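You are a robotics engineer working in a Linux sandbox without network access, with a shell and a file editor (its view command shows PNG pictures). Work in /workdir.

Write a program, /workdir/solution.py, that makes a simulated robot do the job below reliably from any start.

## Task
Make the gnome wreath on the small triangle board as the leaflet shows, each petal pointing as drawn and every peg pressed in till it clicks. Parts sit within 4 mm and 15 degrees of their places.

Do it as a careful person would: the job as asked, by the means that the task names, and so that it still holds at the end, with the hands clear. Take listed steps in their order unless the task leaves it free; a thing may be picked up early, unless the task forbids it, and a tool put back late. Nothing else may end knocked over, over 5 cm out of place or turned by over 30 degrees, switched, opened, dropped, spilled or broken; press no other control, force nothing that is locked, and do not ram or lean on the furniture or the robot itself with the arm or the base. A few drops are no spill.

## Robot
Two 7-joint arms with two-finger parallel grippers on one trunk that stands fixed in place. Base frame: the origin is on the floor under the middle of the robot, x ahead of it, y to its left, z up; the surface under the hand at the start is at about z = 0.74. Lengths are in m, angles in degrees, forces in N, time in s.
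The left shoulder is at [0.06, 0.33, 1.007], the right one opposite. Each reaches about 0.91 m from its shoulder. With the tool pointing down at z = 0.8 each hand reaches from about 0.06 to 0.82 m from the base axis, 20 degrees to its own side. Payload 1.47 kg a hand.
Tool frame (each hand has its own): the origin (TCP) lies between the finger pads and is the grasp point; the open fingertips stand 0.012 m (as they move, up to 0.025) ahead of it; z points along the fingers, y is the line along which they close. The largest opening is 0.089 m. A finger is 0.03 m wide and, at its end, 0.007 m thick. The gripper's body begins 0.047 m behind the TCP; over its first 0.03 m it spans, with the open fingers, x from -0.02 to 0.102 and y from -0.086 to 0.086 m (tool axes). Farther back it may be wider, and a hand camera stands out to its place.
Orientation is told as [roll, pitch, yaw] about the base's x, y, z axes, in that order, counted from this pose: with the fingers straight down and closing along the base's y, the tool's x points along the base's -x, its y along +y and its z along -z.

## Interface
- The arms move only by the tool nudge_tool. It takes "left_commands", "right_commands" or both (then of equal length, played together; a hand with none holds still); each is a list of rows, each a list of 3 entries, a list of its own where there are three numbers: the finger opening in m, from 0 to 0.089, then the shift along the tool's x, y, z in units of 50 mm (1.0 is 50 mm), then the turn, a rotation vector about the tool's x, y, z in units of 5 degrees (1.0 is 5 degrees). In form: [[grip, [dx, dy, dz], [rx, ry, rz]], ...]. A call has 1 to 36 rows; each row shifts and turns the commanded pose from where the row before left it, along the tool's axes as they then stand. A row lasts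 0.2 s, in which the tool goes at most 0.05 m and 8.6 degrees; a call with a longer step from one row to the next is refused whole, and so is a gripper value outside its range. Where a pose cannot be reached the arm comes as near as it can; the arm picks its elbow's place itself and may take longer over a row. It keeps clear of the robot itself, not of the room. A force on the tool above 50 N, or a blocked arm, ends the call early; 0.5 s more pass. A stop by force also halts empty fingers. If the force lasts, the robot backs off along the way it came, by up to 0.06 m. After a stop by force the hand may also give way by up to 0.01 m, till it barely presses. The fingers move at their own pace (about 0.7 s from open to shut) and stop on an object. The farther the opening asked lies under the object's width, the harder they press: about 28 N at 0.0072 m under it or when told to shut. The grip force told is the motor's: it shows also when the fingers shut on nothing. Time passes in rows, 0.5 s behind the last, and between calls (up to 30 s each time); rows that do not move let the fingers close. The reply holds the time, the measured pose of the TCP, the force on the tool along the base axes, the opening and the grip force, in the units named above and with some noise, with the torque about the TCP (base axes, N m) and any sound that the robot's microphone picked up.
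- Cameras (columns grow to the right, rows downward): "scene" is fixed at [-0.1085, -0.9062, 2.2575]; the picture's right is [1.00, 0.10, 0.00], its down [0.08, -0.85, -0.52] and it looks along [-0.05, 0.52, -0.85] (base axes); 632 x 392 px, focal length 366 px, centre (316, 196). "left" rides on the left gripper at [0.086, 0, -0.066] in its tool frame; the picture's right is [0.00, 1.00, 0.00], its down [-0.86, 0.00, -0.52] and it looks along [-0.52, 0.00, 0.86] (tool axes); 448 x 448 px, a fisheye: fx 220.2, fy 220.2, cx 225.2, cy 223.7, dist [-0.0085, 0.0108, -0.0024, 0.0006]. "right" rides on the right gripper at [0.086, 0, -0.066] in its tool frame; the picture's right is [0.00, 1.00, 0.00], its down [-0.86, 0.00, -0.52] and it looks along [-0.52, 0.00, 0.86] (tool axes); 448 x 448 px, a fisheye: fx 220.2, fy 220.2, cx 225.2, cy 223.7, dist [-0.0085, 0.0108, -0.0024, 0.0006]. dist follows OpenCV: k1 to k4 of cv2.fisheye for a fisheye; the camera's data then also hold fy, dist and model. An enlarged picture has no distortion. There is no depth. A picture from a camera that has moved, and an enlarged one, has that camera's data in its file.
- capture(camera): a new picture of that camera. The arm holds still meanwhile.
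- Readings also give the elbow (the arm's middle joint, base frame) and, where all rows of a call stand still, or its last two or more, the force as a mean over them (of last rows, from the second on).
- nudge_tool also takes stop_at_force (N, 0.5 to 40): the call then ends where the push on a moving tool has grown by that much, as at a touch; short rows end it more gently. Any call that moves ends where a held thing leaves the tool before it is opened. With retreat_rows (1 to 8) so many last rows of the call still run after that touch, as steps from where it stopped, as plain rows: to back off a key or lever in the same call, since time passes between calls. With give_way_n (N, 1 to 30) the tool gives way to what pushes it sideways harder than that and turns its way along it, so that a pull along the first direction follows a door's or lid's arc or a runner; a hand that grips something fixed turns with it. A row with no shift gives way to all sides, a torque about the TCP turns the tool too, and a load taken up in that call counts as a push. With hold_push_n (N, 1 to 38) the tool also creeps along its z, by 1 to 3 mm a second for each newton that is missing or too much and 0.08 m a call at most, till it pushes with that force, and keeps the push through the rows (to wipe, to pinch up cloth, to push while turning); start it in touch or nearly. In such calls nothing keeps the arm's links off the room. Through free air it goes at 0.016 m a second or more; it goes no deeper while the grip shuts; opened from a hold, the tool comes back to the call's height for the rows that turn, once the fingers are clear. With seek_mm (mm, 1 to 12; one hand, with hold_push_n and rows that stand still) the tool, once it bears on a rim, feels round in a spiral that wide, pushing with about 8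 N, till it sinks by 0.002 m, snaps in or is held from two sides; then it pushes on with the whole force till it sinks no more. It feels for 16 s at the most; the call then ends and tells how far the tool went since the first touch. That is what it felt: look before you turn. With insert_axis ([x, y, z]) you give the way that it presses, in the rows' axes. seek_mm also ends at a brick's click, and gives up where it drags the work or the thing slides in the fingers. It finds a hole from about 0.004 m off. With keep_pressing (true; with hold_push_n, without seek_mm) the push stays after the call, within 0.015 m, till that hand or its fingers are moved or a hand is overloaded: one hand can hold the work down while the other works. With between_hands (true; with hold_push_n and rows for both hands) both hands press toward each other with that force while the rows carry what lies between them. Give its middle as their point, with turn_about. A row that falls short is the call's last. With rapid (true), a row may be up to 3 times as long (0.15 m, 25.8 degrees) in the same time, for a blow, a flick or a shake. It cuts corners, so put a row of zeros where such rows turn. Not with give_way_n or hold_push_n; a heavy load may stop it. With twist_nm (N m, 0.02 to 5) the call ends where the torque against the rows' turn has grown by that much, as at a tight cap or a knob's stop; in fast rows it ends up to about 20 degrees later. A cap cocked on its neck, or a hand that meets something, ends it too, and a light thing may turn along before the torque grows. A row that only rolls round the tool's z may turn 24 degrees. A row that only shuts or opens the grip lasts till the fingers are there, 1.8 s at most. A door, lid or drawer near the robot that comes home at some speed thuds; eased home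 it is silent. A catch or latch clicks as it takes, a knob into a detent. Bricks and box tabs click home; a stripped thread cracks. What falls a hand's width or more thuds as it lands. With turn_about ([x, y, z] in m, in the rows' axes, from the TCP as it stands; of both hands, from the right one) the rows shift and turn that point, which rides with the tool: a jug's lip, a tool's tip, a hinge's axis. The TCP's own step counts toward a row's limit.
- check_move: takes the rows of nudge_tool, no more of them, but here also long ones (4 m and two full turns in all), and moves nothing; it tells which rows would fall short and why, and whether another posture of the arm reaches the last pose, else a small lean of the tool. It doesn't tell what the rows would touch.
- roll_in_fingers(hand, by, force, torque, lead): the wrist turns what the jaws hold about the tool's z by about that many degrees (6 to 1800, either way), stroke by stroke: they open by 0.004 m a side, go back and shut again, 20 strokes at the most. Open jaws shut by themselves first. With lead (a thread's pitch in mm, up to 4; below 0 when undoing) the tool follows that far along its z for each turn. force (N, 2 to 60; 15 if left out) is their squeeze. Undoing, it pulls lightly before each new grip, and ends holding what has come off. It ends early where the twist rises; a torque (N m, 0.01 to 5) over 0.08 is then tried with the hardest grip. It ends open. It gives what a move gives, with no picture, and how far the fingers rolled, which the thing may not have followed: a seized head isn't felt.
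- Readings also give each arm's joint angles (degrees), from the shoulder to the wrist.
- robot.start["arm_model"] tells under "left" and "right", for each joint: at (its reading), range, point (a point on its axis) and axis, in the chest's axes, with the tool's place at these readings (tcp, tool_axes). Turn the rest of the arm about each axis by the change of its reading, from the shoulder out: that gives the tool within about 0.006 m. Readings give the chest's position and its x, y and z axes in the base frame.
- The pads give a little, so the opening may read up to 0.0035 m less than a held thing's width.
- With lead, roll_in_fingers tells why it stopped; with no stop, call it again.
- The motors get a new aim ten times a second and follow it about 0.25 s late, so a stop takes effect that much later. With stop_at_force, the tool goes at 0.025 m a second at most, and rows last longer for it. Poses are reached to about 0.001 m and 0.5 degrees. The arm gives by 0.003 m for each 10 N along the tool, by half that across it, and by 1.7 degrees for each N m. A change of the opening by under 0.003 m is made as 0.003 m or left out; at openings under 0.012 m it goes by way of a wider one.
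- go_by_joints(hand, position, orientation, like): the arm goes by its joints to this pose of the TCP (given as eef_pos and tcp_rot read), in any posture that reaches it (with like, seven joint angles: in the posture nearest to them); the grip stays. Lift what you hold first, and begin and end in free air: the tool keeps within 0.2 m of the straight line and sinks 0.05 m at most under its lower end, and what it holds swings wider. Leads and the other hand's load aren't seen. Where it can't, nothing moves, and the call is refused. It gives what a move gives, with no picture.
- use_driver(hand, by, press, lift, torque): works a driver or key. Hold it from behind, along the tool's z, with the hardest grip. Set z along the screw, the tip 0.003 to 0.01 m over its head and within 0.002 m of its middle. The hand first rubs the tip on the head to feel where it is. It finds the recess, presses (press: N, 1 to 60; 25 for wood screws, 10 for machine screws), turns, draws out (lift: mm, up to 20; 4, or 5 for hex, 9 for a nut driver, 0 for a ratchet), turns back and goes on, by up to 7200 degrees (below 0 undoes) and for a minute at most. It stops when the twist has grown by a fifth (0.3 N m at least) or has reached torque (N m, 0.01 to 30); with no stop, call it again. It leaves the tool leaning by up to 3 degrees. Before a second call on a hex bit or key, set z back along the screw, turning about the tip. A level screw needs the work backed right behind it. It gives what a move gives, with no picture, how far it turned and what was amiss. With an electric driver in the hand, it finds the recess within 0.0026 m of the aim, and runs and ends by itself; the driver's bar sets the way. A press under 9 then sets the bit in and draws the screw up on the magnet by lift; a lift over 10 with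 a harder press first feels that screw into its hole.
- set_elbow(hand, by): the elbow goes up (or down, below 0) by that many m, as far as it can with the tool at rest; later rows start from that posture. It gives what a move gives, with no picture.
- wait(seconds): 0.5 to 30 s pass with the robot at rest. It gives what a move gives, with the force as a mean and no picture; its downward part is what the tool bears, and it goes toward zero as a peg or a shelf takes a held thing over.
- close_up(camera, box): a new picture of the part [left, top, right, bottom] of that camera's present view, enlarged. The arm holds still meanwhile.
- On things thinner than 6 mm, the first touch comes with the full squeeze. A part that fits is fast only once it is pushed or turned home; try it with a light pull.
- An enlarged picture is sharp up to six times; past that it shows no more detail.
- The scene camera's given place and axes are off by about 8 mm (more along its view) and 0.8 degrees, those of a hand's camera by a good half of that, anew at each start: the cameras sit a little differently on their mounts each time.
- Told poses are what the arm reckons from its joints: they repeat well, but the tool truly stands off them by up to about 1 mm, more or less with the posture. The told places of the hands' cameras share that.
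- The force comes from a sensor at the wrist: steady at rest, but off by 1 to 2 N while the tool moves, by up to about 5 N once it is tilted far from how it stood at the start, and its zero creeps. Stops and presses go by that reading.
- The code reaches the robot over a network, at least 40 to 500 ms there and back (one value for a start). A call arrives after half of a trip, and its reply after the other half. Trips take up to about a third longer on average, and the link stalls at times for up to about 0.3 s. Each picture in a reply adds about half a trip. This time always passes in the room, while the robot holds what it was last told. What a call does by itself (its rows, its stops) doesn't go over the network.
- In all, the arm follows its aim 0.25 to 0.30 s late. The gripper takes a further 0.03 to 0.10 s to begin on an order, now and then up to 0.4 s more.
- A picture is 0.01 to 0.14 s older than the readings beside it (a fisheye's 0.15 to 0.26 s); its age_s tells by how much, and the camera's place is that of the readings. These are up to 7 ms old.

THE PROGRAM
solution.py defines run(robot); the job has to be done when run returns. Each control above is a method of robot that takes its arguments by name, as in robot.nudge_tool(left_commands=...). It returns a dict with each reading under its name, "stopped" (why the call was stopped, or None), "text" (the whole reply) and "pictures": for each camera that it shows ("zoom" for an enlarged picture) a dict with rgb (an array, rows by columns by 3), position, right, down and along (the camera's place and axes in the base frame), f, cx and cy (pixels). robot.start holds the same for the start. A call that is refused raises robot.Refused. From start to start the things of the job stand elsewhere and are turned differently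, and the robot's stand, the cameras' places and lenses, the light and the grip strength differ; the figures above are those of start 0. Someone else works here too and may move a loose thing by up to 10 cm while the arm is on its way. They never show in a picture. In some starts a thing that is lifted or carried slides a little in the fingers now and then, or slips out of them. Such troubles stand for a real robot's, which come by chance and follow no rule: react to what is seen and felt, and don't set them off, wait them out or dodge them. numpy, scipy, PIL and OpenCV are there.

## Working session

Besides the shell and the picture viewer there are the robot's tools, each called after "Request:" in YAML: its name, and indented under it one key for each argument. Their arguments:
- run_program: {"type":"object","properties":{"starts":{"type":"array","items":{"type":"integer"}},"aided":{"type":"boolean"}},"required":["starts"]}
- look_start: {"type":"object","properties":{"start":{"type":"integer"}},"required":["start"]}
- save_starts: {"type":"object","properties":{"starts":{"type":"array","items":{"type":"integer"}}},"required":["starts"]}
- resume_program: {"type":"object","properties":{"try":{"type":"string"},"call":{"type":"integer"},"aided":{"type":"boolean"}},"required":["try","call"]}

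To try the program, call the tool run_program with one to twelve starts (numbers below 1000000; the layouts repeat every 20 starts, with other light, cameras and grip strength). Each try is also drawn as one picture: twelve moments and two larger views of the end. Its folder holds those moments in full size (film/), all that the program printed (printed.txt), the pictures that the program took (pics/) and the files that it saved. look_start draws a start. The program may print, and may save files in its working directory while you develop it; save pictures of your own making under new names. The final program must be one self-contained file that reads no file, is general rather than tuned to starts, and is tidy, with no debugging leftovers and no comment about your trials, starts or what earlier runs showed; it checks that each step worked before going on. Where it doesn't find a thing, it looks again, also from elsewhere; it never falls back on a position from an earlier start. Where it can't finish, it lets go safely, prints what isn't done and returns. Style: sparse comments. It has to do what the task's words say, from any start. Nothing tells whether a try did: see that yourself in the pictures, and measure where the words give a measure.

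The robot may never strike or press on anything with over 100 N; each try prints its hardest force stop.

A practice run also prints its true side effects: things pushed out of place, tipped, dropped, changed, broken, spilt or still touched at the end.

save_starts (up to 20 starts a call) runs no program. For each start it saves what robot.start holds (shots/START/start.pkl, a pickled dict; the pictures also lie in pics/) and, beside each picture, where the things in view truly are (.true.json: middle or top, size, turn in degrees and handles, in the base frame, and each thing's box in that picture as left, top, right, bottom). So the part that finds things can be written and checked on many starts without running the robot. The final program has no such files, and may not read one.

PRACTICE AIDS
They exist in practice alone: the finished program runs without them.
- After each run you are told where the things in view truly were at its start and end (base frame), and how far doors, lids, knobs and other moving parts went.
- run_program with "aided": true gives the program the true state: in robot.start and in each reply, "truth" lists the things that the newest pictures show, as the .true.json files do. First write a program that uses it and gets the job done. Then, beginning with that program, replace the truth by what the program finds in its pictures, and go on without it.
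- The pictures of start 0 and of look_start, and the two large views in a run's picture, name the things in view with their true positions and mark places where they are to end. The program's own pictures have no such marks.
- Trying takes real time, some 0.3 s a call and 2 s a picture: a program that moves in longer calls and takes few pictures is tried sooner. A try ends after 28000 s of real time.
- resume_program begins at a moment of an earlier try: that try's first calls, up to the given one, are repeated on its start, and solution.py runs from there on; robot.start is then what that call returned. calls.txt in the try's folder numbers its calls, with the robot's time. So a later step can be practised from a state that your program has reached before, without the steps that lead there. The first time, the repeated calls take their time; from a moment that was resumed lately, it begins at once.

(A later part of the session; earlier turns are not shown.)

```bash
cd /workdir && cat src/l_job.py
```

```text
# ---------------------------------------------------------------- the job

# A pinched part slides along the fingers and turns about their closing line; a clasped one turns any way.
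PINCHED, CLASPED = (1, 0.02, 1, 0.005, 1, 0.02, 0.5), (1, 0.08, 1, 1, 1, 1, 0.5)
PINCH = 0.018 * Z


def fit_in_hand(part, grasp, width, views):
    """The part's pose in the tool's frame, from pictures in that frame."""
    chance, swing = np.random.default_rng(0), 0.012 / part.solid.radius
    share = 1 if part.kind == 'snowflake' else np.clip((width - 2 * MM) / grasp.width, 0.58, 1)

    def fit_near(T, freedom, count):
        solid = part.solid.squashed(inv(T), share)
        upsets = chance.normal(0, [0.006, 0.006, 0.005, swing / 2, swing, swing], (count, 6)) * freedom[:6]
        starts = [T] + [shift(PINCH) @ twist(upset) @ shift(-PINCH) @ T for upset in upsets]
        return best_fit(solid, starts, views, [], freedom=freedom, pivot=PINCH, chance=0.33)

    fit = fit_near(inv(grasp.G), PINCHED, 50)
    if part.kind in BALLS or fit.score < 0.6:
        changes = look_alikes(part.kind)
        others = [fit_near(fit.T @ change, CLASPED, 130 // len(changes) if k else 80) for k, change in enumerate(changes)]
        other = max(others, key=lambda other: other.merit)
        if other.merit > fit.merit + (0.5 if part.kind in BALLS else 0.25 * abs(fit.merit)):
            return other
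    return fit


class Job:
    def __init__(self, robot):
        self.hands = Hands(robot)
        self.scene = None
        self.doubts, self.searched, self.failures = [], [], []

    # ---- moving about

    def travel(self, arm, goal, rest=0):
        """Goes up, across and down to the goal."""
        if arm.is_twisted and goal is not arm.rest:
            self.make_way(arm)
        level = self.scene.headroom(arm, [arm.aim] + arm.path(arm.aim, goal))
        stops = [arm.aim] + [arm.over(T, level) for T in (arm.aim, goal)] + [goal]
        legs = [arm.path(start, end) for start, end in zip(stops, stops[1:]) if not np.allclose(start, end, atol=1e-4)]
        if not (arm.play(sum(legs, []) + [goal] * rest) and arm.is_at(goal, 0.025, 6 * DEG)):
            raise Setback(f"the {arm.side} hand didn't get where it was sent")

    def make_way(self, arm):
        if not arm.is_at(arm.rest, 0.02):
            self.travel(arm, arm.rest)
        arm.park()

    def feel_in(self, arm, goal, last):
        """Goes to the goal, the last stretch by touch."""
        arm.move(shift(unit(arm.aim[:3, 3] - goal[:3, 3]) * last) @ goal, step=0.025)
        arm.move(goal, step=0.005, stop_at_force=8)
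        if not arm.is_at(goal, 4 * MM, 4 * DEG):
            raise Setback(f'the {arm.side} hand met something on its way in')

    # ---- finding things

    def get_bearings(self):
        board = find_board(self.hands)
        views, boards = [], []
        for arm in self.hands:
            arm.other.park()
            slanted, upright = slanted_views(arm, board[:3, 3]), scan_side(arm, board)
            boards.append(calibrate(arm, slanted + upright, board))
            views += upright
        self.scene = Scene(pose(boards[0][:3, :3], np.mean(boards, axis=0)[:3, 3]))
        self.take_stock(views)

    def take_stock(self, views):
        scene = self.scene
        scene.parts = scene.having('placed', 'held')
        scene.check_holders(views)
        self.doubts = scene.search(views, apply(scene.kit, [0.07, 0, 0]), np.array([0.29, 0.56]), scene.wanting())

    def survey(self):
        views = []
        for arm in self.hands:
            self.make_way(arm.other)
            self.make_way(arm)
            views += scan_side(arm, self.scene.kit)
        self.scene.follow_board(from_above(views, self.scene.board[:3, 3]), 0.11)
        self.take_stock(views)
        self.doubts += [(kind, apply(self.scene.kit, [x, y, TABLE])) for x in (0.27, -0.1, 0.08)
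                        for y in (-0.45, -0.27, -0.09, 0.09, 0.27, 0.45) for kind in self.scene.wanting()]
        self.searched = []
        self.scene.strictness = max(0.85 * self.scene.strictness, 0.6)

    def circle(self, spot, radius):
        arm = self.hands.left if spot[1] > 0 else self.hands.right
        arm = arm.other if arm.part else arm
        self.make_way(arm.other)
        if arm.is_twisted:
            self.make_way(arm)
        arm.opening = FULL_OPEN
        ring = arm.ring(np.r_[spot[:2], self.scene.headroom(arm, arm.ring(spot))])
        self.travel(arm, ring[0])
        views = []
        for tool in ring:
            arm.move(tool, rest=2)
            views.append(arm.look(spot, radius))
        self.scene.follow_board(views)
        return views

    def look_for(self, kind, spot, radius):
        """Searches round the spot; tells whether such a part was found."""
        known = len(self.scene.parts)
        self.searched.append(spot)
        self.doubts = self.scene.search(self.circle(spot, radius), spot, radius * np.ones(2), [kind])[:1] + self.doubts
        return len(self.scene.parts) > known

    def find(self, kind):
        """Looks closely where such a part may be, else at the whole table again."""
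        for doubted, spot in self.doubts:
            if doubted == kind and all(np.linalg.norm((spot - old)[:2]) > 0.05 for old in self.searched):
                return self.look_for(kind, spot, 0.11)
        self.survey()

    def examine(self, part):
        """Looks at the part from all round, or for it if it is gone."""
        scene = self.scene
        if part.state != 'dropped':
            views = self.circle(part.middle, part.solid.radius + 0.03)
            fit, sure = scene.refit(part.kind, [part.T], views, part)
            if sure:
                change = inv(part.T) @ fit.T
                if np.linalg.norm(change[:3, 3]) > 5 * MM or angle(change[:3, 2], Z) > 10 * DEG:
                    part.state = 'loose'
                part.T, part.examined = fit.T, True
                return
        scene.parts.remove(part)
        if not self.look_for(part.kind, part.middle, 0.14) and part.state == 'dropped':
            self.survey()

    def locate_board(self, arm, place):
        """Finds the board under the hovering hand, from beside the place where the load hides the holes."""
        hover = arm.aim
        for aside in (0, 0.06, -0.06):
            if aside:
                arm.move(hover @ shift(aside * Y), rest=2)
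            view = arm.look(apply(self.scene.board, place[:3, 3] / 2), 0.16)
            arm.part.T = arm.T @ inv(arm.grasp.G)
            if not aside and not self.scene.follow_board([view], 0.02):
                self.survey()
                raise Setback("the board isn't where it was")
            if self.scene.sight_holes(view, place):
                break
        if aside:
            arm.move(hover)

    # ---- handling parts

    def fetch(self, planner, parts):
        """Takes the next action toward holding one of the parts, or toward making room to grasp it."""
        choice = planner.pick(parts)[1]
        for other in self.scene.having('loose'):
            if choice is None and other not in parts and self.scene.gap_to(other, [(parts[0].kind, parts[0].T)]) < 0.03:
                choice = Planner(self.hands, self.scene, other.kind).pick([other])[1]
        part, arm, grasp, tool = choice or (parts[0], None, None, None)
        if not part.examined:
            self.examine(part)
        elif grasp is None or (len(part.misses) > 5 and part.state == 'loose'):
            self.drag(part)
        else:
            self.pick(part, arm, grasp, inv(part.T) @ tool)

    def pick(self, part, arm, grasp, G):
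        self.make_way(arm.other)
        part.misses.append(grasp.G)
        arm.opening = grasp.opening
        self.travel(arm, part.T @ G @ shift(-0.07 * Z), rest=2)
        part.examined = False
        self.last_look(arm, part)
        way, clicks = self.scene.way_out(part)[0], self.hands.clicks
        self.feel_in(arm, part.T @ G, 0.03)
        self.grip(arm, part, grasp, part.T @ G)
        for step in (0.025 * way, 0.025 * way):
            part.clicked = self.hands.clicks > clicks
            if part.clicked or not arm.move(shift(step) @ arm.aim, step=0.005, stop_at_force=12):
                part.state, part.T = 'loose', arm.T @ inv(arm.grasp.G)
                part.misses.append(grasp.G)
                self.let_go(arm)
                raise Setback(f'the {part.kind} is caught on something')

    def last_look(self, arm, part):
        view, things = arm.look(part.middle, part.solid.radius + 0.02), self.scene.things(part.middle, 0.1, part)
        fit = track(part.solid, part.T, [view], things, freedom=LEVEL)
        if fit.score < EVIDENCE[part.kind][0] / max(len(part.misses), 1.4) ** 0.5:
            raise Setback(f"the {part.kind} isn't where it was")
        if part.state == 'racked':
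            self.scene.move_kit((fit.T - part.T)[:3, 3] / 2)
        part.T = fit.T

    def grip(self, arm, part, grasp, tool):
        arm.set_opening(0)
        if not max(0.3 * grasp.width - MM, 0.5 * MM) < arm.width < grasp.width + 5 * MM:
            part.empty_grips += arm.width < 3 * MM and part.state != 'held'
            arm.set_opening(grasp.opening)
            raise Setback(f"the fingers didn't close on the {part.kind} as meant")
        arm.part, arm.grasp = part, grasp._replace(G=grasp.G @ shift((inv(tool) @ arm.T)[:3, 3] * [1, 0, 1]))
        part.state, part.examined, part.empty_grips, part.tamps = 'held', False, 0, 0
        part.misses.pop()

    def let_go(self, arm):
        arm.part = None
        arm.set_opening(max(arm.width, arm.grasp.width) + 11 * MM)
        arm.back_off(0.06)

    def drag(self, part):
        """Draws a part that can't be grasped a little way along, under the shut fingers."""
        if part.state == 'racked':
            raise Setback(f'no grasp fits the {part.kind}')
        things, chance = self.scene.things(part.middle, 0.1, part), np.random.default_rng(self.hands.calls)
        way = min((0.04 * heading(yaw) for yaw in chance.uniform(0, 2 * np.pi, 6)),
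                  key=lambda way: max(self.scene.overlap(part.solid, shift(way * share) @ part.T, things) for share in (0.5, 1)))
        points = apply(part.T, part.solid.skin)
        top = points[np.argmax(points[:, 2] - 0.5 * np.linalg.norm(points - part.middle, axis=1))]
        arm, tool = self.fingertips_on(top, np.arctan2(way[1], way[0]))
        part.state, part.examined, part.misses = 'loose', False, []
        self.travel(arm, shift(0.04 * Z) @ tool)
        arm.touch_down(shift(-0.02 * Z) @ tool)
        arm.bear_down(3)
        arm.move(shift(way) @ arm.aim, step=0.005, stop_at_force=8)
        arm.back_off(0.05)

    def fingertips_on(self, point, yaw):
        """The free arm and its upright pose that best put the shut fingertips on the point."""
        options = [(arm, pose(tool_rotation(yaw + turn), point + fingertip(0) * Z)) for arm in self.hands for turn in (0, np.pi)]
        arm, tool = min(options, key=lambda option: option[0].strain(option[1]) + np.linalg.norm(option[0].T[:3, 3] - point))
        self.make_way(arm.other)
        arm.opening = 0.0
        return arm, tool

    def set_down(self, arm):
        part = arm.part
        tool = Planner(self.hands, self.scene, part.kind).free_spot(arm)
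        self.make_way(arm.other)
        self.travel(arm, shift(Z * 2 * part.solid.radius) @ tool)
        arm.move(tool, step=0.005, stop_at_force=4)
        part.state, part.T, part.examined = 'loose', arm.T @ inv(arm.grasp.G), False
        self.let_go(arm)

    def show(self, holder):
        """The other hand's pictures of the held part from three sides, in the holder's frame."""
        looker, solid = holder.other, holder.part.solid
        shown = [pose(tool_rotation(holder.sign * yaw * DEG, -holder.sign * 55 * DEG * X), self.scene.meeting_point)
                 for yaw in (55, 115, 175)]
        shown = [shift(self.scene.headroom(holder, shown) * Z) @ T for T in shown]
        if holder.is_twisted:
            self.make_way(holder)
        shown = shown[::-1] if holder.q[6] > -60 * DEG else shown
        self.travel(holder, shown[0])
        looker.opening = FULL_OPEN
        self.travel(looker, looker.facing(apply(shown[0], 0.025 * Z), looker.sign * 90 * DEG, 0.17 + solid.radius,
                                          15 * DEG, -looker.sign * 60 * DEG * X), rest=2)
        views = []
        for T in shown:
            if views:
                holder.move(T, rest=2)
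            middle = apply(holder.T @ inv(holder.grasp.G), solid.middle)
            views.append(looker.look(middle, solid.radius + 0.025).relative_to(holder.T))
        self.make_way(looker)
        return views

    def inspect(self, holder):
        """Measures how the part sits in the fingers; tells whether it was made out."""
        part = holder.part
        fit = fit_in_hand(part, holder.grasp, holder.width, self.show(holder))
        part.examined = fit.score > EVIDENCE[part.kind][0]
        if part.examined:
            holder.grasp = holder.grasp._replace(G=inv(fit.T))
        return part.examined

    def hand_over(self, giver, grasp, T):
        taker, part = giver.other, giver.part
        self.travel(giver, T @ giver.grasp.G, rest=1)
        tool = giver.T @ inv(giver.grasp.G) @ grasp.G
        part.misses.append(grasp.G)
        part.examined = False
        taker.opening = grasp.opening
        self.travel(taker, tool @ shift(-0.17 * Z))
        try:
            self.feel_in(taker, tool, 0.04)
            self.grip(taker, part, grasp, tool)
        except Setback:
            taker.back_off(0.17)
            self.make_way(taker)
            raise
        self.let_go(giver)
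        giver.back_off(0.1)
        self.make_way(giver)

    def press(self, arm, place, tool):
        """Presses the held part in at its place and lets go of it."""
        scene, part = self.scene, arm.part
        G, clicks = inv(scene.board) @ tool, self.hands.clicks
        part.examined = False
        self.failures.append(arm)
        self.travel(arm, HOVER @ scene.board @ G, rest=2)
        self.locate_board(arm, place)
        goal, most = scene.board @ G, 38 if arm.grasp.firm else 6

        def is_on_rim():
            return self.hands.clicks == clicks and (arm.T - goal)[2, 3] > 6 * MM

        arm.move(shift(0.03 * Z) @ goal, step=0.025)
        arm.push_home(goal, most)
        if is_on_rim() and (arm.T - goal)[2, 3] < PEG + 5 * MM:
            arm.play([arm.aim] * 3, hold_push_n=10, seek_mm=5, insert_axis=(-goal[2, :3]).tolist())
            if self.hands.clicks == clicks and not is_on_rim():
                arm.push_home(shift((arm.T - goal)[:3, 3] * [1, 1, 0]) @ goal, most)
        if is_on_rim():
            raise Setback(f"the {part.kind} didn't find its hole")
        part.state, part.T = 'loose', shift((arm.T - goal)[:3, 3] * [1, 1, 0]) @ scene.board @ place
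        self.let_go(arm)
        if self.hands.clicks > clicks or self.tamp(part):
            scene.settle(part, place)

    def tamp(self, part):
        """Pushes a part that stands in its hole down with the shut fingers; tells whether it clicked."""
        clicks, top = self.hands.clicks, TOPS[part.kind] * MM
        part.examined = False
        part.tamps += 1
        for x in (0, -0.04, 0.04) if part.kind == 'brim' else (0,):
            if self.hands.clicks == clicks:
                arm, tool = self.fingertips_on(apply(part.T, [x, 0, top]), np.arctan2(part.T[1, 1], part.T[0, 1]))
                G = inv(part.T) @ tool
                self.travel(arm, shift(0.06 * Z) @ tool, rest=2)
                self.last_look(arm, part)
                arm.move(shift(0.025 * Z) @ part.T @ G, step=0.025)
                arm.push_home(part.T @ G)
                arm.back_off(0.05)
        return self.hands.clicks > clicks

    # ---- the order of things

    def in_the_way(self, kind, place, gap=0.012):
        return [part for part in self.scene.having('loose') if self.scene.gap_to(part, [(kind, self.scene.board @ place)]) < gap]

    def carry_on(self, holder, kind, place):
        """Takes the next action with a held part."""
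        part = holder.part
        if part.kind == kind and not self.in_the_way(kind, place) and (part.examined or self.inspect(holder)):
            planner = Planner(self.hands, self.scene, kind, place, self.failures)
            cost, tool = planner.seating(holder, holder.grasp)
            anew = starting_anew(holder.grasp) + 3
            choice = planner.hand_over(holder, min(cost - 2, anew))
            if choice is not None:
                return self.hand_over(holder, *choice)
            if cost < anew:
                return self.press(holder, place, tool)
        return self.set_down(holder)

    def advance(self, kind, place):
        """Takes the next action toward filling this place."""
        scene = self.scene
        for arm in self.hands:
            if arm.part:
                return self.carry_on(arm, kind, place)
        for part in scene.having('dropped'):
            return self.examine(part)
        for part in scene.having('loose'):
            if part.kind == kind and part.examined and part.tamps < 3 and sits(part, scene.board @ place):
                if self.tamp(part) or (part.clicked and part.tamps > 1):
                    scene.settle(part, place)
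                return None
        planner = Planner(self.hands, scene, kind, place, self.failures)
        blocking = self.in_the_way(kind, place, 0.012 if planner.seat_is_free() else 0.04)
        for part in sorted(blocking, key=lambda part: part.kind == kind):
            return self.fetch(planner if part.kind == kind else Planner(self.hands, scene, part.kind), [part])
        parts = [part for part in scene.having('racked', 'loose') if part.kind == kind]
        return self.fetch(planner, parts) if parts else self.find(kind)

    def recover(self):
        """Notes what was dropped or never there, and gets the hands clear of the things."""
        scene = self.scene
        for arm in self.hands:
            if arm.part and arm.width < 0.5 * MM:
                part, arm.part = arm.part, None
                part.state, part.T = 'dropped', shift(np.r_[arm.T[:2, 3], scene.table + 0.02] - part.solid.middle)
        for part in scene.having('loose'):
            if part.empty_grips > 2:
                scene.parts.remove(part)
                scene.phantoms.append(part.middle)
        for arm in self.hands:
            if arm.T[2, 3] < scene.table + 0.11:
                arm.move(shift(0.05 * (Z if arm.part else -arm.aim[:3, 2])) @ arm.aim, step=0.01)

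    def mend(self):
        """Sees to the parts that were heard to pop out again."""
        scene, hands = self.scene, self.hands

        def missing():
            return len(scene.having('placed')) - hands.caught

        if any(arm.part for arm in hands):
            return
        if missing() > 0:
            views = self.circle(hands.last_pop, 0.13)
            near = sorted(scene.having('placed'), key=lambda part: np.linalg.norm((part.T[:3, 3] - hands.last_pop)[:2]))[:3]
            for part in near:
                things = scene.things(part.middle, 0.1, part)
                fit = track(part.solid, part.T, views, things)
                stands = sits(part, fit.T) and (part.tamps > 1 or scene.confirms(part.kind, fit, views, things, 0.7))
                if missing() > 0 and not stands:
                    part.state, part.examined, part.tamps = 'loose', False, 0
            for part in near:
                if missing() > 0 and part.state == 'placed':
                    T, part.state = part.T, 'loose'
                    self.tamp(part)
                    part.state, part.T = 'placed', T
        hands.caught = len(scene.having('placed'))

    def fill(self, kind, place):
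        self.failures, self.searched, self.scene.strictness = [], [], 1.0
        for _ in range(60):
            try:
                self.recover()
                self.mend()
                if self.scene.is_filled(place):
                    return
                self.advance(kind, place)
            except Setback as setback:
                print(f'{setback}; trying again')
        raise Setback(f'too many tries at a {kind}')

    def build(self):
        self.get_bearings()
        for _ in range(2 * len(PLACES)):
            for kind, places in self.scene.vacancies()[:1]:
                self.fill(kind, min(places, key=lambda place: len(self.in_the_way(kind, place))))

    def wind_up(self):
        """Puts down what is still held and takes the hands out of the way."""
        self.recover()
        for arm in self.hands:
            if arm.part:
                self.set_down(arm)
            self.make_way(arm)


def run(robot):
    job = Job(robot)
    try:
        job.build()
    except Setback as setback:
        print(f'Giving up: {setback}.')
    if job.scene:
        try:
            job.wind_up()
        except Setback as setback:
            print(f'The hands may not be clear: {setback}.')
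    left = job.scene.vacancies() if job.scene else STEPS
    print('Not pressed in: ' + ', '.join(f'{len(places)} x {kind}' for kind, places in left) if left else 'The wreath is done.')
```

```bash
cd /workdir && cat src/i_scene.py src/h_setup.py
```

```text
# ---------------------------------------------------------------- the model of the table

def turned(axis, degrees, about):
    return [shift(about) @ pose(rot(axis * turn * DEG)) @ shift(-about) for turn in degrees]


def look_alikes(kind):
    """Changes of pose that leave the part's outline much the same."""
    if 'petal' in kind:
        middle = (LEAF_ROOT + LEAF_TIP) / 2 * MM
        return [end @ roll for end in turned(LEAF_NORMAL, (0, 180), middle)
                for roll in turned(LEAF_AXIS, range(0, 360, 60), middle)]
    if kind == 'brim':
        return [shift(X * along) @ roll for roll in turned(X, range(0, 360, 90), Z * 0.0175)
                for along in (0, -0.008, 0.008)]
    if kind == 'snowflake':
        return [flip @ spin for flip in turned(X, (0, 180), Z * 0.002)
                for spin in turned(Z, (0, 20, 40), Z * 0.002)]
    middle = SOLIDS[kind].pieces[0].mean(0)
    return [shift(middle) @ pose(rot(between(Z, way))) @ shift(-middle) for way in np.vstack([Z, directions(120)])]


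class Part:
    """A part and what is known of it. Its state is 'racked', 'loose', 'held', 'dropped' or 'placed'."""

    def __init__(self, kind, T, state):
        self.kind, self.solid, self.T, self.state = kind, SOLIDS[kind], T, state
        self.examined = state == 'racked'
        self.misses, self.empty_grips, self.tamps, self.clicked = [], 0, 0, False

    @property
    def middle(self):
        return apply(self.T, self.solid.middle)


def sits(part, seat):
    """Whether the part stands in its hole as it should at this seat, pressed home or not."""
    off = inv(seat) @ part.T
    turn = min(np.linalg.norm(rotvec(off @ spin)) for spin in spins(part.kind))
    return np.linalg.norm(off[:2, 3]) < 4 * MM and abs(off[2, 3]) < 7 * MM and turn < 13 * DEG


class Scene:
    def __init__(self, board):
        self.kit = self.board = board
        self.table = board[2, 3] + TABLE
        self.parts = []
        self.leaflet = []
        self.clutter = np.zeros((0, 3))
        self.phantoms = []
        self.strictness = 1.0

    def having(self, *states):
        return [part for part in self.parts if part.state in states]

    def is_filled(self, place):
        return any(np.linalg.norm((part.T - self.board @ place)[:3, 3]) < MM for part in self.having('placed'))

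    def vacancies(self):
        """The unfinished steps with their empty places."""
        steps = [(kind, [place for place in places if not self.is_filled(place)]) for kind, places in STEPS]
        return [(kind, places) for kind, places in steps if places]

    def things(self, near, reach=0.2, without=None):
        """The solids with their poses that lie near a point."""
        parts = [part for part in self.parts if part is not without and part.state not in ('held', 'dropped')
                 and np.linalg.norm(part.middle - near) < reach + part.solid.radius]
        return [(RACKS, self.kit), (BOARD, self.board)] + self.leaflet + [(part.solid, part.T) for part in parts]

    def follow_board(self, views, reach=0.0):
        """Finds the board anew, since it lies loose on the tray; tells whether it was made out."""
        screens = [(part.solid, part.T) for part in self.parts if part.state != 'dropped']
        fit = track(BOARD, self.board, views, screens, (8, 5, 3, 2), LEVEL)
        if fit.score < 0.5 and reach:
            offsets = np.arange(-reach, reach + MM, 0.01)
            fit = best_fit(BOARD, [shift([x, y, 0]) @ self.board for x in offsets for y in offsets], views, screens, freedom=LEVEL)
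        if fit.score > 0.5:
            self.move_board(fit.T)
        return fit.score > 0.5

    def sight_holes(self, view, place):
        """Sets the board onto its open holes, above all those near the place; tells whether they fix that place."""
        target = apply(self.board, place[:3, 3])
        on_brim = [apply(part.T, TOPS['brim'] * MM * Z) for part in self.having('placed') if part.kind == 'brim']
        holes = np.vstack([apply(self.board, HOLES)] + on_brim)
        screens = [(part.solid, part.T) for part in self.parts if part.state != 'dropped']
        holes = holes[in_sight(view, holes + 2 * MM * Z, screens)]
        dots = holes_seen(view, target)
        J, misses = [np.diag([0.2, 0.2, 0.046])], [np.zeros(3)]
        trust = 0
        for hole in holes if len(dots) else []:
            miss = min(view.on_level(dots, hole[2]) - hole, key=np.linalg.norm)
            weight = 1 / (1 + np.sum((hole - target) ** 2) / 0.08 ** 2)
            if np.linalg.norm(miss) < 6 * MM:
                J.append(weight ** 0.5 * np.c_[np.eye(2), np.cross(Z, hole - target)[:2]])
                misses.append(weight ** 0.5 * miss[:2])
                trust += weight
        x, y, turn = np.linalg.lstsq(np.vstack(J), np.concatenate(misses), rcond=None)[0]
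        self.move_board(pose(rot(Z * turn), target + [x, y, 0]) @ shift(-target) @ self.board)
        return trust > 0.75

    def move_board(self, T):
        for part in self.having('placed'):
            part.T = T @ inv(self.board) @ part.T
        self.board = T

    def settle(self, part, place):
        part.state, part.T, part.clicked = 'placed', self.board @ place, True

    def move_kit(self, offset):
        self.kit = shift(offset) @ self.kit
        for part in self.having('racked'):
            part.T = shift(offset) @ part.T

    def wreath(self):
        return [(kind, self.board @ place) for kind, place in PLACES]

    def gap_to(self, part, others):
        """How far, seen from above, the part lies from parts of these kinds and poses."""
        cover = np.vstack([apply(T, SOLIDS[kind].skin[::4]) for kind, T in others])
        return cKDTree(cover[:, :2]).query(apply(part.T, part.solid.skin[::4])[:, :2])[0].min()

    def rise_over(self, points):
        """How far these points have to rise to pass over all things."""
        tops = [apply(part.T, part.solid.corners)[:, 2].max() for part in self.having('racked', 'loose', 'placed')]
        rise = max(tops + [self.table + 0.06]) + 0.02 - points[:, 2].min()
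        while any(solid.distance(apply(inv(T), points + rise * Z)).min() < 0.03 for solid, T in self.leaflet):
            rise += 0.01
        return rise

    def headroom(self, arm, tools):
        """The height at which the hand may take these poses. A load is carried as low as it can be."""
        level = self.rise_over(np.vstack([apply(T, arm.bulk) - T[2, 3] * Z for T in tools]))
        return level if arm.part else max(level, self.table + 0.17)

    @property
    def meeting_point(self):
        """Where the hands meet: over the tray and well away from the table's edge."""
        return np.array([min(self.kit[0, 3] + 0.06, 0.56), self.kit[1, 3] + 0.07, 0])

    def overlap(self, solid, T, things):
        """How deep the solid would reach into the table or the things, but for pegs in holes."""
        points = apply(T, solid.skin[::3])
        holes = np.vstack([apply(self.kit, HOLDER_HOLES), apply(self.board, HOLES)])
        points = points[cKDTree(holes[:, :2]).query(points[:, :2])[0] > 5 * MM]
        return max([self.table - points[:, 2].min()] + [-other.distance(apply(inv(U), points)).min() for other, U in things])

    def way_out(self, part):
        """The direction in which the part is best lifted, and whether it catches even so."""
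        things = self.things(part.middle, 0.1, part)
        ways = [Z] + [unit(heading(yaw * DEG) + rise * Z) for rise in (1, 0.4) for yaw in range(0, 360, 45)]
        depths = []
        for way in ways:
            depths.append(max(self.overlap(part.solid, shift(way * far) @ part.T, things) for far in (0.015, 0.03, 0.045)))
            if depths[-1] < 2 * MM or part.state == 'racked':
                return way, False
        return ways[np.argmin(depths)], True

    def confirms(self, kind, fit, views, things, strictness=1.0):
        least_score, least_colour = np.array(EVIDENCE[kind]) * self.strictness * strictness
        return fit.score > least_score and colour_share(kind, fit.T, views, things) > least_colour

    def check_holders(self, views):
        for kind, place in HOLDERS:
            part = Part(kind, self.kit @ place, 'racked')
            seen, things = from_above(views, part.middle), self.things(part.middle, 0.05)
            fit = track(part.solid, part.T, seen, things, (3, 2, 1.5), LEVEL)
            if self.confirms(kind, fit, seen, things) and np.linalg.norm(fit.T[:3, 3] - part.T[:3, 3]) < 3 * MM:
                part.T = fit.T
                self.parts.append(part)

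    def find_leaflet(self, cloud):
        """Looks for a broad slope behind the tray and fills the space under it."""
        behind = cloud[apply(inv(self.kit), cloud)[:, 0] > 0.18] - self.table * Z
        best = np.zeros((0, 3)), 0, 0, 0
        for yaw in np.arange(-45, 46) * DEG:
            for slope in np.arange(35, 71, 5) * DEG:
                foot = behind @ (heading(yaw) - Z / np.tan(slope))
                bins = np.round(foot / 0.004)
                values, counts = np.unique(bins[behind[:, 2] > 0.012], return_counts=True)
                if len(counts) and counts.max() > best[1]:
                    best = behind[np.abs(bins - values[counts.argmax()]) <= 1], counts.max(), yaw, slope
        points, count, yaw, slope = best
        if count > 100:
            points = points @ rot(Z * yaw) / MM
            foot = np.median(points[:, 0] - points[:, 2] / np.tan(slope))
            high = clumps(points[points[:, 2] > np.percentile(points[:, 2], 60)], 60, 1)[0][:, 1]
            sides = high.min() - 5, high.max() + 5
            wedge = np.vstack([box((foot - 4, foot + 400), sides, [0]), box([foot + 240 / np.tan(slope)], sides, [244])])
            self.leaflet = [(Solid(wedge), pose(rot(Z * yaw), self.table * Z))]

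    def unexplained(self, cloud, things):
        for solid, T in things:
            near = np.linalg.norm(cloud - apply(T, solid.middle), axis=1) < solid.radius + 0.01
            near[near] = solid.distance(apply(inv(T), cloud[near])) < (2.5 if solid in (RACKS, BOARD) else 4) * MM
            cloud = cloud[~near]
        return cloud

    def refit(self, kind, starts, views, without=None):
        """The best fit among these poses and the look-alikes of the best, and whether it convinces."""
        solid = SOLIDS[kind]
        things = self.things(apply(starts[0], solid.middle), 0.12, without)

        def penalty(T):
            return 2 * max(self.overlap(solid, T, things) / MM - 3, 0)

        fit = best_fit(solid, starts, views, things, penalty)
        if fit.score < 0.7 * EVIDENCE[kind][0]:
            return fit, False
        fit = best_fit(solid, [fit.T @ change for change in look_alikes(kind)], views, things, penalty)
        spots = [apply(T, other.middle) for other, T in things] + self.phantoms
        taken = np.linalg.norm(spots - apply(fit.T, solid.middle), axis=1).min() < 6 * MM
        return fit, self.confirms(kind, fit, views, things, 0.85 if without else 1) and penalty(fit.T) < 5 and not taken

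    def wanting(self):
        """The kinds of which fewer parts are known than the job takes."""
        return [kind for kind in SOLIDS
                if sum(part.kind == kind for part in self.parts) < sum(entry[0] == kind for entry in PLACES)]

    def search(self, views, middle, span, kinds):
        """Adds the loose parts that the pictures show within span of the middle; returns doubtful spots."""
        cloud = edge_cloud(views, middle[:2] - span, middle[:2] + span, self.table, 1.25 * MM)
        cloud = cloud[cloud[:, 2] > self.table + 2.5 * MM]
        if not self.leaflet:
            self.find_leaflet(cloud)
        cloud = self.unexplained(cloud, self.things(middle, 1))
        doubts = []
        for kind in kinds:
            solid, coloured = SOLIDS[kind], beside_colour(kind, cloud, views)
            queue = clumps(coloured, 7 * MM, 30)
            while queue:
                clump = queue.pop(0)
                nearby = coloured[cKDTree(clump).query(coloured)[0] < solid.radius]
                starts = distinct(solid, guesses(solid, nearby, clump, self.table), 8)
                fit, sure = self.refit(kind, starts, from_above(views, clump.mean(0)))
                spot = apply(fit.T, solid.middle)
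                if np.any(np.abs(spot - middle)[:2] > span) or len(from_above(views, spot)) < 3:
                    continue
                if sure:
                    self.parts.append(Part(kind, fit.T, 'loose'))
                    cloud, coloured, *queue = (self.unexplained(points, [(solid, fit.T)])
                                               for points in [cloud, coloured, clump] + queue)
                    queue = [points for points in queue if len(points) >= 30]
                else:
                    doubts.append((fit.score * colour_share(kind, fit.T, from_above(views, spot), []), kind, spot))
        kept = np.any(np.abs(self.clutter[:, :2] - middle[:2]) > span, axis=1)
        self.clutter = np.vstack([self.clutter[kept]] + clumps(cloud, 5 * MM, 60))
        return [(kind, spot) for _, kind, spot in sorted(doubts, key=lambda doubt: -doubt[0])]


# ---------------------------------------------------------------- getting one's bearings

def holes_seen(view, near):
    return dark_dots(view, 6.5 * MM * view.f / np.linalg.norm(view.eye - near))


def find_board(hands):
    """The board's rough pose, from the pattern of its holes."""
    for x, y in ((0.45, 0), (0.45, 0.18), (0.45, -0.18), (0.6, 0), (0.35, 0.1), (0.35, -0.1)):
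        arm = hands.left if y >= 0 else hands.right
        guess = shift([x, y, TABLE_HEIGHT - TABLE])
        arm.other.park()
        arm.move(arm.facing(guess[:3, 3], arm.sign * 90 * DEG, 0.38, 20 * DEG), rest=2)
        view = arm.look(guess[:3, 3], 0.25)
        dots = holes_seen(view, guess[:3, 3])
        if len(dots) >= 10:
            board, count = max((match_pattern(view.on_level(dots, guess[2, 3] + rise), HOLES, 4 * MM)
                                for rise in (0, -0.015, 0.015)), key=lambda match: match[1])
            if count >= 12:
                return board
    raise Setback("the board isn't in sight")


def slanted_views(arm, target):
    away = heading(arm.bearing(target))
    views = []
    for turn, lean in ((20, 0 * Z), (110, 25 * away), (110, -25 * away), (200, 30 * np.cross(away, Z))):
        arm.move(arm.facing(target, arm.bearing(target) + arm.sign * turn * DEG, 0.24, 15 * DEG, lean * DEG), rest=2)
        views.append(arm.look(target, 0.16))
    return views


def scan_side(arm, kit):
    """Pictures straight down over this arm's half of the table."""
    side = arm.sign * np.sign(kit[1, 1])
    views = []
    for lane, x in enumerate((0.21, 0.09, -0.03, -0.15)):
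        eyes = [apply(kit, [x + 0.025 * (-1) ** k, side * (0.06 * (1 - lane % 2) + 0.12 * k), 0.29]) for k in range(5)]
        views += arm.fly_over(eyes[::-1] if lane % 2 else eyes)
    return views


def calibrate(arm, views, board):
    """Fits the camera's seat on the hand and its tint; returns the board's pose as this arm sees it."""
    dots = [holes_seen(view, board[:3, 3]) for view in views]

    def level(x):
        return pose(rot(Z * x[9]), x[6:9])

    def misses(x, pairs):
        for view in views:
            view.set_mount(CAMERA_MOUNT @ twist(x))
        errors = [(view.project(apply(level(x), holes)) - pixels).ravel() for view, holes, pixels in pairs]
        return np.concatenate(errors + [x[:3] / 0.02, x[3:6] / 0.05])

    x = np.r_[np.zeros(6), board[:3, 3], rotvec(board)[2]]
    for tolerance in (18, 10, 4, 2):
        pairs = []
        for view, pixels in zip(views, dots):
            miss, nearest = cKDTree(view.on_level(pixels, x[8])).query(apply(level(x), HOLES))
            pairs.append((view, HOLES[miss < tolerance * MM], pixels[nearest[miss < tolerance * MM]]))
        x = least_squares(misses, x, loss='soft_l1', f_scale=0.3, x_scale=1e-3, args=(pairs,)).x
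        misses(x, pairs)
    if sum(len(holes) for _, holes, _ in pairs) < 40:
        raise Setback("too few of the board's holes are seen")
    arm.mount, arm.cast = CAMERA_MOUNT @ twist(x), colour_cast(views[:4], level(x))
    for view in views:
        view.cast = arm.cast
    return level(x)
```

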